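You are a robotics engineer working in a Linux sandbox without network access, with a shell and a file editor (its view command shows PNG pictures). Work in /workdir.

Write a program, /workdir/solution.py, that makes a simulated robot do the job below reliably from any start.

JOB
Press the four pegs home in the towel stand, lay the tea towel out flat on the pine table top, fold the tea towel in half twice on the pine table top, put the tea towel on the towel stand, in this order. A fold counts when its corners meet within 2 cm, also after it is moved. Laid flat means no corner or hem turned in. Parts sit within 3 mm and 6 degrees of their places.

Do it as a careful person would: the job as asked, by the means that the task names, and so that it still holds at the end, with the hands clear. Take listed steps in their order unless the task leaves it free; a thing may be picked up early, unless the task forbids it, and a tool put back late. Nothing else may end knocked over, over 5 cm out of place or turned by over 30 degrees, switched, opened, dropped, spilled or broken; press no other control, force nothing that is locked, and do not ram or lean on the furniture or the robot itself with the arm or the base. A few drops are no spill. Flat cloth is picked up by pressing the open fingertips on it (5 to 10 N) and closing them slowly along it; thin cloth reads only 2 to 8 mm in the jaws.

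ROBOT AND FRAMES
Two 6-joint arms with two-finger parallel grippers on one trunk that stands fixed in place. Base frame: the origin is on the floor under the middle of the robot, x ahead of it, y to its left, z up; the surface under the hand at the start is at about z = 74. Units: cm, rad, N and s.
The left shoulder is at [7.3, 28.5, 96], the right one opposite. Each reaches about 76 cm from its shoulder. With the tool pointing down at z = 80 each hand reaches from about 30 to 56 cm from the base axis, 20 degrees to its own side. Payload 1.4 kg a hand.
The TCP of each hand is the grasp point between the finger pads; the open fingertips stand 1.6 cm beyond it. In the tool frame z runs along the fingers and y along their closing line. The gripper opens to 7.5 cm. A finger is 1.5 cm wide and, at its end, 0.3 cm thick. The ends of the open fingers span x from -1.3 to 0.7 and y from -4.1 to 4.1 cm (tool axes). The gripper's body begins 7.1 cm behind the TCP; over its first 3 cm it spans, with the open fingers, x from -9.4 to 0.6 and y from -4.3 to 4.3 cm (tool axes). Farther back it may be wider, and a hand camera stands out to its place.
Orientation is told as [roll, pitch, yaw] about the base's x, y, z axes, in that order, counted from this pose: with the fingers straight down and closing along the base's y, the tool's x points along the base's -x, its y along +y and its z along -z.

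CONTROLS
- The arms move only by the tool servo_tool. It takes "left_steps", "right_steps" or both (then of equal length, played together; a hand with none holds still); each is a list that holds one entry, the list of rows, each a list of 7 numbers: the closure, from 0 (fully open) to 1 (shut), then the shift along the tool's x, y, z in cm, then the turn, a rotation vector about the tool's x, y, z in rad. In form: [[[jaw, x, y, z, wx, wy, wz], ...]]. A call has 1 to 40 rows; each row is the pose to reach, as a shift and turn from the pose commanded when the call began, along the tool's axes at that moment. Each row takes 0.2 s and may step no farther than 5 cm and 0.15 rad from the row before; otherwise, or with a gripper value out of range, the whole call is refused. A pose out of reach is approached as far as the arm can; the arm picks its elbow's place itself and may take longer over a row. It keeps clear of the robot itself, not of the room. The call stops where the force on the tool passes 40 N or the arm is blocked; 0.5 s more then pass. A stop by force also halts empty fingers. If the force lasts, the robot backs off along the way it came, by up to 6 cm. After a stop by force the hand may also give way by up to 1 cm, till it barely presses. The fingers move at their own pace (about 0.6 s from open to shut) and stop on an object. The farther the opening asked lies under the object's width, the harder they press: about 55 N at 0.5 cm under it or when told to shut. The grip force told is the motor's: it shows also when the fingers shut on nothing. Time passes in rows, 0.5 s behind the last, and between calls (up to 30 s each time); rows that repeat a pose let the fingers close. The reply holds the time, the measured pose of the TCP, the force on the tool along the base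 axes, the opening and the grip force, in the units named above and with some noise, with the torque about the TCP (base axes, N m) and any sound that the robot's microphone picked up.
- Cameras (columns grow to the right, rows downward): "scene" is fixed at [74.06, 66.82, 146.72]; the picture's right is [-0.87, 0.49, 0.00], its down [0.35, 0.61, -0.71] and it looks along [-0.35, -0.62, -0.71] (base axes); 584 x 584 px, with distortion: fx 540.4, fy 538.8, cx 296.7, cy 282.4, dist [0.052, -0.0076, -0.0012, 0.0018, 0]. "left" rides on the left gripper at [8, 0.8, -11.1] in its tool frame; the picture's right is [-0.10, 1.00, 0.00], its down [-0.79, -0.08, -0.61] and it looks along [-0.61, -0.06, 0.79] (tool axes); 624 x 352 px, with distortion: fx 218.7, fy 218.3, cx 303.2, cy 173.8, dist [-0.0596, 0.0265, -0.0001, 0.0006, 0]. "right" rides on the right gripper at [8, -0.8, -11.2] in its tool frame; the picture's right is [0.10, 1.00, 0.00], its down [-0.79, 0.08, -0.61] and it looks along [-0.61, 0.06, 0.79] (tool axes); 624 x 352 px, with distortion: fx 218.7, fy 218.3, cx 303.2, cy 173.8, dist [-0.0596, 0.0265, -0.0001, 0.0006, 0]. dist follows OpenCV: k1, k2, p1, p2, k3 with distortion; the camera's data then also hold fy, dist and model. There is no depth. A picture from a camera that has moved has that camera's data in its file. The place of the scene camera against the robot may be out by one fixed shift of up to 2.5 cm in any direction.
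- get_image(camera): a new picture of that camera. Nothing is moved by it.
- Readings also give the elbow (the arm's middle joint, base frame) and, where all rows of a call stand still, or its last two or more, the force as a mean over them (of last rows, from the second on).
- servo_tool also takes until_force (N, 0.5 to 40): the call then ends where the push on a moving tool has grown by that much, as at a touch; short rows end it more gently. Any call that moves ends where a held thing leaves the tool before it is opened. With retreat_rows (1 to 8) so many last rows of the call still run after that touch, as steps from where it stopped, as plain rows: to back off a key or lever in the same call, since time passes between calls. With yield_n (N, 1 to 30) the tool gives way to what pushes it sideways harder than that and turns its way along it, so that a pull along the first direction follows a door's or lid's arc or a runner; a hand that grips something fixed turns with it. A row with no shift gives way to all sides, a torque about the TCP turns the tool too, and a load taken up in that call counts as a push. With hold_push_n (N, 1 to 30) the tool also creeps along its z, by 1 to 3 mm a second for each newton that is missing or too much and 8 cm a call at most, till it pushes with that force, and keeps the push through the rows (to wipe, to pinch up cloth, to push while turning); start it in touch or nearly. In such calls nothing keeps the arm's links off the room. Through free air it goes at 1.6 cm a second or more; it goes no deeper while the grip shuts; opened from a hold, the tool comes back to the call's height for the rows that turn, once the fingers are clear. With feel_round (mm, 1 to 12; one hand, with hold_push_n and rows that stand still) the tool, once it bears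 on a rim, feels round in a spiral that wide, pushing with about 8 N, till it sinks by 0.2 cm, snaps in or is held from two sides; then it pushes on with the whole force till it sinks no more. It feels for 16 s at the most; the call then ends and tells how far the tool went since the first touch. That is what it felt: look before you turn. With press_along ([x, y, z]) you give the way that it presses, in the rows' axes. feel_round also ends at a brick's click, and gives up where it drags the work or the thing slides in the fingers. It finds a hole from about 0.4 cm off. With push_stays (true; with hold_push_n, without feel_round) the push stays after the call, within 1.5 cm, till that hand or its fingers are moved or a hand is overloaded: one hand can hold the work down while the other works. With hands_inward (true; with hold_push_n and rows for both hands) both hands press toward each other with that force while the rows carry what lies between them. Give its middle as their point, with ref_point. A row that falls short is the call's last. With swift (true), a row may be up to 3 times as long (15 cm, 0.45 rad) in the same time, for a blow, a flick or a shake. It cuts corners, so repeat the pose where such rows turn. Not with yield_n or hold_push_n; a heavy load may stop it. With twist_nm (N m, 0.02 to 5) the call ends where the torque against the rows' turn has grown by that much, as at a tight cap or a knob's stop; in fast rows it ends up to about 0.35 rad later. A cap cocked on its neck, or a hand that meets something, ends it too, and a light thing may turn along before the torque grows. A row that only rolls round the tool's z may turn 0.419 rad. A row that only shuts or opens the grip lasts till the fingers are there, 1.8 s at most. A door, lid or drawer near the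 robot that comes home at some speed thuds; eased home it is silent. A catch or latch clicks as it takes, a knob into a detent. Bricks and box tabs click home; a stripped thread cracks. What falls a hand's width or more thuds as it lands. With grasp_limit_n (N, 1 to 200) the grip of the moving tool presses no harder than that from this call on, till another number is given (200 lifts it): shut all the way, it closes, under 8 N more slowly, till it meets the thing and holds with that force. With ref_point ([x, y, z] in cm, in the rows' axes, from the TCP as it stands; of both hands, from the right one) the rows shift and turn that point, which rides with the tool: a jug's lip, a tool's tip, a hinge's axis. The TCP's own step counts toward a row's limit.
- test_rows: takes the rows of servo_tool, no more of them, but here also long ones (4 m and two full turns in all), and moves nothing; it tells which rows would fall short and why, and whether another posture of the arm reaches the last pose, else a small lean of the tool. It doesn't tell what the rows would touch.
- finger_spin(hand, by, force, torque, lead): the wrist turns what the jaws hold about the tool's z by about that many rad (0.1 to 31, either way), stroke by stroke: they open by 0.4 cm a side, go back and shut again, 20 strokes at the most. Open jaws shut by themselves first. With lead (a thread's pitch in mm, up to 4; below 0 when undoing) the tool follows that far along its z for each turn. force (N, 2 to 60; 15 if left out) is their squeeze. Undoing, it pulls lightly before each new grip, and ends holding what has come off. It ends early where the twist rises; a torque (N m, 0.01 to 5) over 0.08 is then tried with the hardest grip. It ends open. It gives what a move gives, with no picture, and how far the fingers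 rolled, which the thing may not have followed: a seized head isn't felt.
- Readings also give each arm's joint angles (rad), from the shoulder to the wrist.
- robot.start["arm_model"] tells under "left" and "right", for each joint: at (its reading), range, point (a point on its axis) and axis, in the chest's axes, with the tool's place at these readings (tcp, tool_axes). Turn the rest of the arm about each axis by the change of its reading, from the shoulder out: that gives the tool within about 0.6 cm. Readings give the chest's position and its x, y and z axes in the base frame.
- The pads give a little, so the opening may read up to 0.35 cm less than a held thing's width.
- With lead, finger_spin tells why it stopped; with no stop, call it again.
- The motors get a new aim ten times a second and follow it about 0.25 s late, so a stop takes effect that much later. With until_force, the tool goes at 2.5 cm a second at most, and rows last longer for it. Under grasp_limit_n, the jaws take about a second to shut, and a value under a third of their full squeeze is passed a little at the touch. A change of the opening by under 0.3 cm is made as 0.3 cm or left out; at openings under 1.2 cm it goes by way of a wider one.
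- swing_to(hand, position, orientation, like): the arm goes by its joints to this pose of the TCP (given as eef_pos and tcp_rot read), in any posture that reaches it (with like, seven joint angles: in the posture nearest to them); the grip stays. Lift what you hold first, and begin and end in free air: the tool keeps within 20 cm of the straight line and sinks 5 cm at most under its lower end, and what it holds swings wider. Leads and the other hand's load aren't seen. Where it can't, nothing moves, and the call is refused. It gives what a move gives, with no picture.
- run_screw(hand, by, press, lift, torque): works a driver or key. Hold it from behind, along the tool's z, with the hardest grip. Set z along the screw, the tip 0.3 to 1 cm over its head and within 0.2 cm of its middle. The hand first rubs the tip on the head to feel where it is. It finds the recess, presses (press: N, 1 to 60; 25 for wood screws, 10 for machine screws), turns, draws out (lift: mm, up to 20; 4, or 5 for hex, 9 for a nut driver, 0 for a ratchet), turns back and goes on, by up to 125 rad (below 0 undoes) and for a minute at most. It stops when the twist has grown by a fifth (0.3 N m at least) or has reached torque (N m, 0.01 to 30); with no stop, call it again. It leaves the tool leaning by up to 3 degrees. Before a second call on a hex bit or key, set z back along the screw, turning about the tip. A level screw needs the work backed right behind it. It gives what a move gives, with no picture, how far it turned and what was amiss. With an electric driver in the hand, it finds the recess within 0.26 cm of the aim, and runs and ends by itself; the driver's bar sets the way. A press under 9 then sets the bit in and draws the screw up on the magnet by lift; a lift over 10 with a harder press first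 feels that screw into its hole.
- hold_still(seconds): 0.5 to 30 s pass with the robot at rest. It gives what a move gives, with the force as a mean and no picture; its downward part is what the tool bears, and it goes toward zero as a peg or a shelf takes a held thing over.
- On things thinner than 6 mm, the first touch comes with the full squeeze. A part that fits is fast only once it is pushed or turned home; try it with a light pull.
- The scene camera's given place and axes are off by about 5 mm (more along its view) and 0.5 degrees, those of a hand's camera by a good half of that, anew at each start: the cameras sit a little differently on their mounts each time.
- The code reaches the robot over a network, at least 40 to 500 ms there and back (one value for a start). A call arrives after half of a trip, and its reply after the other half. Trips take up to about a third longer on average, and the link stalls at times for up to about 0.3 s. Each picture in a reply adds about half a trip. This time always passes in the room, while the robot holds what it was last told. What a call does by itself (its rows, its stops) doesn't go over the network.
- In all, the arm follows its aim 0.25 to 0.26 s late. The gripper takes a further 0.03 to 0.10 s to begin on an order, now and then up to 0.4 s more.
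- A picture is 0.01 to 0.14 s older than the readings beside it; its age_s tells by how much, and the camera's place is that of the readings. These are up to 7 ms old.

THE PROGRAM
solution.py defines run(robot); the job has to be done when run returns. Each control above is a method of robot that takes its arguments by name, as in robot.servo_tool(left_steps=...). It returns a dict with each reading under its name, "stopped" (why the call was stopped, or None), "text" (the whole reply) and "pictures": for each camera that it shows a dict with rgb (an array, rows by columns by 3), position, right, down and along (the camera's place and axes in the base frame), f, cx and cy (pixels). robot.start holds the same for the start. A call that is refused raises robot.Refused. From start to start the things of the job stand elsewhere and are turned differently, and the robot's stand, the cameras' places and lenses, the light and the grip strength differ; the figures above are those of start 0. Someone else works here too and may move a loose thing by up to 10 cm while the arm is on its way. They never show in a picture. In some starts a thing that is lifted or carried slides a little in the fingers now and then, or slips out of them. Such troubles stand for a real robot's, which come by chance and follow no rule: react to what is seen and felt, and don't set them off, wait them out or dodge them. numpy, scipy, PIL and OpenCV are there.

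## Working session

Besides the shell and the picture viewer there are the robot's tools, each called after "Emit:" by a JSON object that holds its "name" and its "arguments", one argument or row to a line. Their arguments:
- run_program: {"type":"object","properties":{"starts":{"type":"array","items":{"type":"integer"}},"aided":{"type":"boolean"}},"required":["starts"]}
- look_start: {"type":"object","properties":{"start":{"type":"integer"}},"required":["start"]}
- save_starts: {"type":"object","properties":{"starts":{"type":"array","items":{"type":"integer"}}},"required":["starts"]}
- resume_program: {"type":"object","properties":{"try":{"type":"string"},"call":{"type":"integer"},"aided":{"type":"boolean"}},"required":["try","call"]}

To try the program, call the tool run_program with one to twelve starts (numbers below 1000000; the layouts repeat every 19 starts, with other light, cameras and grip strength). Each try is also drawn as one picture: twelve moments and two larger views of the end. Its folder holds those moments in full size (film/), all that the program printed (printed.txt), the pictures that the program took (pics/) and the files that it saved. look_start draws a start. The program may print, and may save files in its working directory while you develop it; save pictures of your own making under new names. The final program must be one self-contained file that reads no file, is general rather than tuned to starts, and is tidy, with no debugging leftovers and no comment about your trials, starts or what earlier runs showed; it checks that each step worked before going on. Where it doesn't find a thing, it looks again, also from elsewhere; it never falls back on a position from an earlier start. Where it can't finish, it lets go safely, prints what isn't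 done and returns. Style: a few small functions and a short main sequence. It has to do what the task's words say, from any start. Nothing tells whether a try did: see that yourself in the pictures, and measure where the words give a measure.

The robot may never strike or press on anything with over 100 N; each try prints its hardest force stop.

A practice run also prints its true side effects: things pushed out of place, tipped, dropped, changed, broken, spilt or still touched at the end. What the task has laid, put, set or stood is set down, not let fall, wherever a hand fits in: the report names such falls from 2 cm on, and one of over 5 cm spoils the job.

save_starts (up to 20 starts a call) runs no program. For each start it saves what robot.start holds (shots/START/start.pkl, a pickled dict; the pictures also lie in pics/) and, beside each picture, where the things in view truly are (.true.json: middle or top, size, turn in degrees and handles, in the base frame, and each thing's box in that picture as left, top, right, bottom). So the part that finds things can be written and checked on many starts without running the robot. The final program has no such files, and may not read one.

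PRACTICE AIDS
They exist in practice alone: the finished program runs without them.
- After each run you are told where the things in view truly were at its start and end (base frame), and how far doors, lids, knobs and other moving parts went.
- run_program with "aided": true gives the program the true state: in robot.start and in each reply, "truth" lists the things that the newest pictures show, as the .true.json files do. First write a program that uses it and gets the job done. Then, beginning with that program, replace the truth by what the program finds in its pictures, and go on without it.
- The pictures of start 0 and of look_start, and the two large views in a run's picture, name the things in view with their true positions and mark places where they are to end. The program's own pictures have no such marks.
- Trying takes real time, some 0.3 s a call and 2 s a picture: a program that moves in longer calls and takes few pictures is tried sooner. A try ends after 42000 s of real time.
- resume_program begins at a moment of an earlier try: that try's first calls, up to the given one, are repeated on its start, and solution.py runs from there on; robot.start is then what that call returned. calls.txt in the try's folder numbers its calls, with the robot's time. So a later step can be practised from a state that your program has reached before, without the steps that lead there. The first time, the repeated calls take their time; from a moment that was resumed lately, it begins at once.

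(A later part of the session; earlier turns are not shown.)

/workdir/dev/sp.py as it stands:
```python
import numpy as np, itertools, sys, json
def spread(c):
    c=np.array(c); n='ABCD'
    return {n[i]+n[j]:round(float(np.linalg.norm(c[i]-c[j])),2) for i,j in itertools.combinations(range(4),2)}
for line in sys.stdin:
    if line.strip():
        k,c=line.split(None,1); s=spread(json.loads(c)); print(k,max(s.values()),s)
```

Emit:
{"name": "run_program", "arguments": {
  "starts": [311,312,313,314,315,316,317,318,319,320,321,322]
}}

```text
start 311: the program ran to its end; ended at 990 s after 634 calls; force stops 0; side effects: none; picture: runs/148_start311/film.png
truly, at the start (base frame, cm): towel stand middle [48.9, 41.0, 74.8], turned -74.0 degrees; pine peg middle [37.4, -23.5, 77.4], turned -94.0 degrees; pine peg middle [37.1, -28.7, 77.4], turned -94.0 degrees; pine peg middle [36.8, -33.9, 77.4], turned -94.0 degrees; pine peg middle [36.5, -39.1, 77.4], turned -94.0 degrees; tea towel middle [58.4, -30.1, 75.2], its own corners [[44.1, -16.2, 74.1], [46.0, -40.5, 74.1], [71.2, -42.8, 74.1], [70.9, -19.5, 74.1]], 48% lying open; pine table top top [69.5, 40.0, 74.0], turned -90.0 degrees; towel stand top [48.9, 41.0, 75.7], turned -74.0 degrees; peg tray middle [37.0, -31.3, 74.6], turned -94.0 degrees
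truly, at the end (base frame, cm): towel stand middle [48.8, 40.9, 74.8], turned -74.0 degrees; pine peg middle [57.2, 56.0, 77.5], turned 7.0 degrees; pine peg middle [33.7, 49.3, 77.5], turned 20.0 degrees; pine peg middle [63.9, 32.6, 77.5], turned 4.0 degrees; pine peg middle [40.4, 25.9, 77.5], turned 1.0 degrees; tea towel middle [50.2, 41.0, 76.3], its own corners [[39.2, 35.3, 76.3], [40.4, 34.4, 75.8], [39.7, 34.8, 75.9], [39.4, 34.6, 76.1]], 27% lying open; pine table top top [69.5, 40.0, 74.0], turned -90.0 degrees; towel stand top [48.8, 40.9, 75.7], turned -74.0 degrees; peg tray middle [36.9, -31.3, 74.6], turned -94.0 degrees

start 312: the program ran to its end; ended at 776 s after 532 calls; force stops 0; side effects: none; picture: runs/148_start312/film.png
truly, at the start (base frame, cm): towel stand middle [50.2, 30.3, 74.8], turned -72.0 degrees; pine peg middle [37.4, -20.1, 77.4], turned -91.0 degrees; pine peg middle [37.3, -25.3, 77.4], turned -91.0 degrees; pine peg middle [37.3, -30.5, 77.4], turned -91.0 degrees; pine peg middle [37.2, -35.7, 77.4], turned -91.0 degrees; tea towel middle [58.4, -30.1, 75.2], its own corners [[44.1, -16.2, 74.1], [46.0, -40.5, 74.1], [71.2, -42.8, 74.1], [70.9, -19.5, 74.1]], 48% lying open; pine table top top [69.5, 40.0, 74.0], turned -90.0 degrees; towel stand top [50.2, 30.3, 75.7], turned -72.0 degrees; peg tray middle [37.3, -27.9, 74.6], turned -91.0 degrees
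truly, at the end (base frame, cm): towel stand middle [50.0, 30.3, 74.8], turned -72.0 degrees; pine peg middle [65.4, 22.4, 77.6], turned -27.0 degrees; pine peg middle [57.9, 45.6, 77.5], turned 1.0 degrees; pine peg middle [34.7, 38.1, 77.5], turned 3.0 degrees; pine peg middle [42.1, 14.9, 77.5], turned -18.0 degrees; tea towel middle [50.4, 30.8, 76.3], its own corners [[40.4, 23.4, 76.1], [40.8, 23.5, 75.8], [40.6, 23.7, 75.9], [40.3, 24.1, 76.0]], 26% lying open; pine table top top [69.5, 40.0, 74.0], turned -90.0 degrees; towel stand top [50.0, 30.3, 75.7], turned -72.0 degrees; peg tray middle [37.3, -27.9, 74.6], turned -91.0 degrees

start 313: the program ran to its end; ended at 827 s after 552 calls; force stops 0; side effects: none; picture: runs/148_start313/film.png
truly, at the start (base frame, cm): towel stand middle [50.0, 35.6, 74.8], turned -95.0 degrees; pine peg middle [37.8, -24.1, 77.4], turned -89.0 degrees; pine peg middle [37.9, -29.3, 77.4], turned -89.0 degrees; pine peg middle [38.0, -34.5, 77.4], turned -89.0 degrees; pine peg middle [38.1, -39.7, 77.4], turned -89.0 degrees; tea towel middle [58.4, -30.1, 75.2], its own corners [[44.1, -16.2, 74.1], [46.0, -40.5, 74.1], [71.2, -42.8, 74.1], [70.9, -19.5, 74.1]], 48% lying open; pine table top top [69.5, 40.0, 74.0], turned -90.0 degrees; towel stand top [50.0, 35.6, 75.7], turned -95.0 degrees; peg tray middle [37.9, -31.9, 74.6], turned -89.0 degrees
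truly, at the end (base frame, cm): towel stand middle [50.0, 35.6, 74.8], turned -95.0 degrees; pine peg middle [63.2, 46.7, 77.5], turned -1.0 degrees; pine peg middle [38.9, 48.8, 77.6], turned 22.0 degrees; pine peg middle [61.0, 22.4, 77.5], turned -5.0 degrees; pine peg middle [36.7, 24.5, 77.5], turned 1.0 degrees; tea towel middle [50.7, 36.3, 76.3], its own corners [[38.9, 32.3, 76.3], [39.4, 32.1, 75.8], [39.1, 32.4, 76.0], [38.9, 32.5, 76.1]], 27% lying open; pine table top top [69.5, 40.0, 74.0], turned -90.0 degrees; towel stand top [50.0, 35.6, 75.7], turned -95.0 degrees; peg tray middle [37.9, -31.9, 74.6], turned -89.0 degrees

start 314: the program ran to its end; ended at 763 s after 537 calls; force stops 0; side effects: none; picture: runs/148_start314/film.png
truly, at the start (base frame, cm): towel stand middle [51.4, 29.5, 74.8], turned -75.0 degrees; pine peg middle [36.8, -19.6, 77.4], turned -87.0 degrees; pine peg middle [37.1, -24.8, 77.4], turned -87.0 degrees; pine peg middle [37.3, -30.0, 77.4], turned -87.0 degrees; pine peg middle [37.6, -35.2, 77.4], turned -87.0 degrees; tea towel middle [58.4, -30.1, 75.2], its own corners [[44.1, -16.2, 74.1], [46.0, -40.5, 74.1], [71.2, -42.8, 74.1], [70.9, -19.5, 74.1]], 48% lying open; pine table top top [69.5, 40.0, 74.0], turned -90.0 degrees; towel stand top [51.4, 29.5, 75.7], turned -75.0 degrees; peg tray middle [37.2, -27.4, 74.6], turned -87.0 degrees
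truly, at the end (base frame, cm): towel stand middle [51.4, 29.4, 74.8], turned -75.0 degrees; pine peg middle [36.4, 38.1, 77.5], turned -7.0 degrees; pine peg middle [60.0, 44.4, 77.5], turned -6.0 degrees; pine peg middle [66.3, 20.8, 77.5], turned -11.0 degrees; pine peg middle [42.7, 14.5, 77.5], turned -15.0 degrees; tea towel middle [52.4, 30.4, 76.2], its own corners [[41.9, 23.6, 76.3], [42.0, 23.4, 75.8], [42.1, 23.7, 76.0], [41.8, 24.8, 76.0]], 27% lying open; pine table top top [69.5, 40.0, 74.0], turned -90.0 degrees; towel stand top [51.4, 29.4, 75.7], turned -75.0 degrees; peg tray middle [37.2, -27.4, 74.6], turned -87.0 degrees

start 315: the program ran to its end; ended at 794 s after 548 calls; force stops 0; side effects: none; picture: runs/148_start315/film.png
truly, at the start (base frame, cm): towel stand middle [51.5, 37.4, 74.8], turned -100.0 degrees; pine peg middle [36.8, -21.0, 77.4], turned -94.0 degrees; pine peg middle [36.4, -26.2, 77.4], turned -94.0 degrees; pine peg middle [36.1, -31.4, 77.4], turned -94.0 degrees; pine peg middle [35.8, -36.5, 77.4], turned -94.0 degrees; tea towel middle [58.4, -30.1, 75.2], its own corners [[44.1, -16.2, 74.1], [46.0, -40.5, 74.1], [71.2, -42.8, 74.1], [70.9, -19.5, 74.1]], 48% lying open; pine table top top [69.5, 40.0, 74.0], turned -90.0 degrees; towel stand top [51.5, 37.4, 75.7], turned -100.0 degrees; peg tray middle [36.3, -28.8, 74.6], turned -94.0 degrees
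truly, at the end (base frame, cm): towel stand middle [51.4, 37.4, 74.8], turned -100.0 degrees; pine peg middle [41.6, 51.6, 77.5], turned 9.0 degrees; pine peg middle [65.6, 47.2, 77.5], turned -2.0 degrees; pine peg middle [61.2, 23.1, 77.5], turned -14.0 degrees; pine peg middle [37.2, 27.6, 77.5], turned 10.0 degrees; tea towel middle [52.4, 37.3, 76.3], its own corners [[40.8, 33.8, 76.3], [41.1, 33.7, 75.8], [40.0, 33.8, 75.9], [40.4, 33.7, 76.2]], 28% lying open; pine table top top [69.5, 40.0, 74.0], turned -90.0 degrees; towel stand top [51.4, 37.4, 75.7], turned -100.0 degrees; peg tray middle [36.3, -28.8, 74.6], turned -94.0 degrees

start 316: the program ran to its end; ended at 866 s after 552 calls; force stops 0; side effects: none; picture: runs/148_start316/film.png
truly, at the start (base frame, cm): towel stand middle [51.6, 34.6, 74.8], turned -71.0 degrees; pine peg middle [36.3, -24.1, 77.4], turned -87.0 degrees; pine peg middle [36.5, -29.3, 77.4], turned -87.0 degrees; pine peg middle [36.7, -34.5, 77.4], turned -87.0 degrees; pine peg middle [37.0, -39.7, 77.4], turned -87.0 degrees; tea towel middle [58.4, -30.1, 75.2], its own corners [[44.1, -16.2, 74.1], [46.0, -40.5, 74.1], [71.2, -42.8, 74.1], [70.9, -19.5, 74.1]], 48% lying open; pine table top top [69.5, 40.0, 74.0], turned -90.0 degrees; towel stand top [51.6, 34.6, 75.7], turned -71.0 degrees; peg tray middle [36.6, -31.9, 74.6], turned -87.0 degrees
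truly, at the end (base frame, cm): towel stand middle [51.5, 34.6, 74.8], turned -71.0 degrees; pine peg middle [59.2, 50.1, 77.5], turned 0.0 degrees; pine peg middle [36.1, 42.3, 77.5], turned 27.0 degrees; pine peg middle [67.0, 26.9, 77.5], turned 12.0 degrees; pine peg middle [43.8, 19.1, 77.5], turned -5.0 degrees; tea towel middle [53.2, 34.7, 76.2], its own corners [[42.9, 28.2, 76.4], [43.0, 28.9, 75.8], [42.1, 28.4, 76.0], [42.5, 28.0, 76.2]], 28% lying open; pine table top top [69.5, 40.0, 74.0], turned -90.0 degrees; towel stand top [51.5, 34.6, 75.7], turned -71.0 degrees; peg tray middle [36.6, -31.9, 74.6], turned -87.0 degrees

start 317: the program ran to its end; ended at 889 s after 536 calls; force stops 0; side effects: none; picture: runs/148_start317/film.png
truly, at the start (base frame, cm): towel stand middle [51.1, 26.8, 74.8], turned -111.0 degrees; pine peg middle [37.1, -19.8, 77.4], turned -92.0 degrees; pine peg middle [36.9, -25.0, 77.4], turned -92.0 degrees; pine peg middle [36.7, -30.2, 77.4], turned -92.0 degrees; pine peg middle [36.5, -35.4, 77.4], turned -92.0 degrees; tea towel middle [58.4, -30.1, 75.2], its own corners [[44.1, -16.2, 74.1], [46.0, -40.5, 74.1], [71.2, -42.8, 74.1], [70.9, -19.5, 74.1]], 48% lying open; pine table top top [69.5, 40.0, 74.0], turned -90.0 degrees; towel stand top [51.1, 26.8, 75.7], turned -111.0 degrees; peg tray middle [36.8, -27.6, 74.6], turned -92.0 degrees
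truly, at the end (base frame, cm): towel stand middle [50.7, 26.8, 74.8], turned -111.0 degrees; pine peg middle [34.9, 19.7, 77.5], turned -45.0 degrees; pine peg middle [66.5, 33.9, 77.5], turned -15.0 degrees; pine peg middle [43.6, 42.5, 77.5], turned 10.0 degrees; pine peg middle [57.8, 11.1, 77.5], turned -18.0 degrees; tea towel middle [51.5, 27.8, 76.2], its own corners [[39.1, 26.1, 76.3], [39.0, 26.9, 75.8], [39.3, 27.5, 75.9], [39.5, 27.0, 76.1]], 27% lying open; pine table top top [69.5, 40.0, 74.0], turned -90.0 degrees; towel stand top [50.7, 26.8, 75.7], turned -111.0 degrees; peg tray middle [36.8, -27.6, 74.6], turned -92.0 degrees

start 318: the program ran to its end; ended at 804 s after 578 calls; force stops 0; side effects: none; picture: runs/148_start318/film.png
truly, at the start (base frame, cm): towel stand middle [52.2, 27.8, 74.8], turned -106.0 degrees; pine peg middle [36.8, -23.6, 77.4], turned -91.0 degrees; pine peg middle [36.7, -28.8, 77.4], turned -91.0 degrees; pine peg middle [36.6, -34.0, 77.4], turned -91.0 degrees; pine peg middle [36.5, -39.2, 77.4], turned -91.0 degrees; tea towel middle [58.4, -30.1, 75.2], its own corners [[44.1, -16.2, 74.1], [46.0, -40.5, 74.1], [71.2, -42.8, 74.1], [70.9, -19.5, 74.1]], 48% lying open; pine table top top [69.5, 40.0, 74.0], turned -90.0 degrees; towel stand top [52.2, 27.8, 75.7], turned -106.0 degrees; peg tray middle [36.6, -31.4, 74.6], turned -91.0 degrees
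truly, at the end (base frame, cm): towel stand middle [51.8, 27.8, 74.8], turned -106.0 degrees; pine peg middle [43.5, 42.9, 77.5], turned 1.0 degrees; pine peg middle [67.0, 36.1, 77.5], turned -9.0 degrees; pine peg middle [60.2, 12.6, 77.5], turned -17.0 degrees; pine peg middle [36.6, 19.5, 77.5], turned -3.0 degrees; tea towel middle [52.8, 28.2, 76.3], its own corners [[41.0, 26.3, 76.3], [40.9, 28.3, 75.8], [40.0, 27.1, 75.9], [40.5, 27.3, 76.1]], 28% lying open; pine table top top [69.5, 40.0, 74.0], turned -90.0 degrees; towel stand top [51.8, 27.8, 75.7], turned -106.0 degrees; peg tray middle [36.6, -31.4, 74.6], turned -91.0 degrees

start 319: the program ran to its end; ended at 916 s after 559 calls; force stops 0; side effects: none; picture: runs/148_start319/film.png
truly, at the start (base frame, cm): towel stand middle [51.7, 41.1, 74.8], turned -104.0 degrees; pine peg middle [36.8, -19.1, 77.4], turned -89.0 degrees; pine peg middle [36.9, -24.3, 77.4], turned -89.0 degrees; pine peg middle [36.9, -29.5, 77.4], turned -89.0 degrees; pine peg middle [37.0, -34.7, 77.4], turned -89.0 degrees; tea towel middle [58.4, -30.1, 75.2], its own corners [[44.1, -16.2, 74.1], [46.0, -40.5, 74.1], [71.2, -42.8, 74.1], [70.9, -19.5, 74.1]], 48% lying open; pine table top top [69.5, 40.0, 74.0], turned -90.0 degrees; towel stand top [51.7, 41.1, 75.7], turned -104.0 degrees; peg tray middle [36.9, -26.9, 74.6], turned -89.0 degrees
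truly, at the end (base frame, cm): towel stand middle [51.5, 41.0, 74.8], turned -104.0 degrees; pine peg middle [60.4, 26.2, 77.5], turned -28.0 degrees; pine peg middle [66.4, 49.9, 77.5], turned -2.0 degrees; pine peg middle [42.7, 55.8, 77.6], turned 27.0 degrees; pine peg middle [36.7, 32.1, 77.5], turned 6.0 degrees; tea towel middle [52.4, 41.3, 76.2], its own corners [[41.3, 35.7, 76.2], [40.8, 36.1, 75.8], [40.9, 36.3, 76.0], [41.4, 36.6, 76.1]], 27% lying open; pine table top top [69.5, 40.0, 74.0], turned -90.0 degrees; towel stand top [51.5, 41.0, 75.7], turned -104.0 degrees; peg tray middle [36.9, -26.9, 74.6], turned -89.0 degrees

start 320: the program ran to its end; ended at 976 s after 598 calls; force stops 0; side effects: none; picture: runs/148_start320/film.png
truly, at the start (base frame, cm): towel stand middle [49.5, 39.2, 74.8], turned -81.0 degrees; pine peg middle [36.6, -23.7, 77.4], turned -91.0 degrees; pine peg middle [36.5, -28.9, 77.4], turned -91.0 degrees; pine peg middle [36.4, -34.1, 77.4], turned -91.0 degrees; pine peg middle [36.3, -39.3, 77.4], turned -91.0 degrees; tea towel middle [58.4, -30.1, 75.2], its own corners [[44.1, -16.2, 74.1], [46.0, -40.5, 74.1], [71.2, -42.8, 74.1], [70.9, -19.5, 74.1]], 48% lying open; pine table top top [69.5, 40.0, 74.0], turned -90.0 degrees; towel stand top [49.5, 39.2, 75.7], turned -81.0 degrees; peg tray middle [36.4, -31.5, 74.6], turned -91.0 degrees
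truly, at the end (base frame, cm): towel stand middle [49.4, 39.2, 74.8], turned -81.0 degrees; pine peg middle [35.4, 49.4, 77.5], turned 15.0 degrees; pine peg middle [59.6, 53.1, 77.5], turned 9.0 degrees; pine peg middle [63.2, 28.9, 77.5], turned -1.0 degrees; pine peg middle [39.1, 25.3, 77.5], turned 1.0 degrees; tea towel middle [51.1, 39.2, 76.1], its own corners [[39.6, 34.2, 76.3], [39.7, 33.8, 75.8], [39.9, 34.3, 76.0], [39.9, 34.6, 76.1]], 27% lying open; pine table top top [69.5, 40.0, 74.0], turned -90.0 degrees; towel stand top [49.4, 39.2, 75.7], turned -81.0 degrees; peg tray middle [36.4, -31.5, 74.6], turned -91.0 degrees

start 321: the program ran to its end; ended at 1046 s after 578 calls; force stops 0; side effects: none; picture: runs/148_start321/film.png
truly, at the start (base frame, cm): towel stand middle [49.2, 34.2, 74.8], turned -74.0 degrees; pine peg middle [37.0, -23.4, 77.4], turned -89.0 degrees; pine peg middle [37.1, -28.6, 77.4], turned -89.0 degrees; pine peg middle [37.1, -33.8, 77.4], turned -89.0 degrees; pine peg middle [37.2, -39.0, 77.4], turned -89.0 degrees; tea towel middle [58.4, -30.1, 75.2], its own corners [[44.1, -16.2, 74.1], [46.0, -40.5, 74.1], [71.2, -42.8, 74.1], [70.9, -19.5, 74.1]], 48% lying open; pine table top top [69.5, 40.0, 74.0], turned -90.0 degrees; towel stand top [49.2, 34.2, 75.7], turned -74.0 degrees; peg tray middle [37.1, -31.2, 74.6], turned -89.0 degrees
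truly, at the end (base frame, cm): towel stand middle [49.0, 34.2, 74.8], turned -74.0 degrees; pine peg middle [57.4, 49.3, 77.5], turned 2.0 degrees; pine peg middle [33.9, 42.6, 77.5], turned 14.0 degrees; pine peg middle [64.1, 25.8, 77.5], turned -2.0 degrees; pine peg middle [40.6, 19.1, 77.5], turned -5.0 degrees; tea towel middle [48.7, 34.9, 76.4], its own corners [[38.9, 27.4, 76.3], [38.9, 27.3, 75.8], [38.6, 27.9, 76.0], [39.1, 28.2, 76.1]], 27% lying open; pine table top top [69.5, 40.0, 74.0], turned -90.0 degrees; towel stand top [49.0, 34.2, 75.7], turned -74.0 degrees; peg tray middle [37.1, -31.2, 74.6], turned -89.0 degrees

start 322: the program ran to its end; ended at 829 s after 564 calls; force stops 0; side effects: none; picture: runs/148_start322/film.png
truly, at the start (base frame, cm): towel stand middle [51.1, 36.0, 74.8], turned -68.0 degrees; pine peg middle [37.5, -20.9, 77.4], turned -89.0 degrees; pine peg middle [37.6, -26.1, 77.4], turned -89.0 degrees; pine peg middle [37.7, -31.3, 77.4], turned -89.0 degrees; pine peg middle [37.8, -36.5, 77.4], turned -89.0 degrees; tea towel middle [58.4, -30.1, 75.2], its own corners [[44.1, -16.2, 74.1], [46.0, -40.5, 74.1], [71.2, -42.8, 74.1], [70.9, -19.5, 74.1]], 48% lying open; pine table top top [69.5, 40.0, 74.0], turned -90.0 degrees; towel stand top [51.1, 36.0, 75.7], turned -68.0 degrees; peg tray middle [37.7, -28.7, 74.6], turned -89.0 degrees
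truly, at the end (base frame, cm): towel stand middle [51.1, 36.0, 74.8], turned -67.0 degrees; pine peg middle [67.0, 29.4, 77.5], turned -23.0 degrees; pine peg middle [57.6, 52.0, 77.5], turned 7.0 degrees; pine peg middle [35.1, 42.6, 77.5], turned 20.0 degrees; pine peg middle [44.4, 20.0, 77.5], turned -7.0 degrees; tea towel middle [52.2, 37.6, 76.2], its own corners [[42.8, 29.5, 76.2], [42.9, 30.7, 75.8], [42.4, 29.6, 75.9], [42.5, 29.9, 76.1]], 28% lying open; pine table top top [69.5, 40.0, 74.0], turned -90.0 degrees; towel stand top [51.1, 36.0, 75.7], turned -67.0 degrees; peg tray middle [37.7, -28.7, 74.6], turned -89.0 degrees
```

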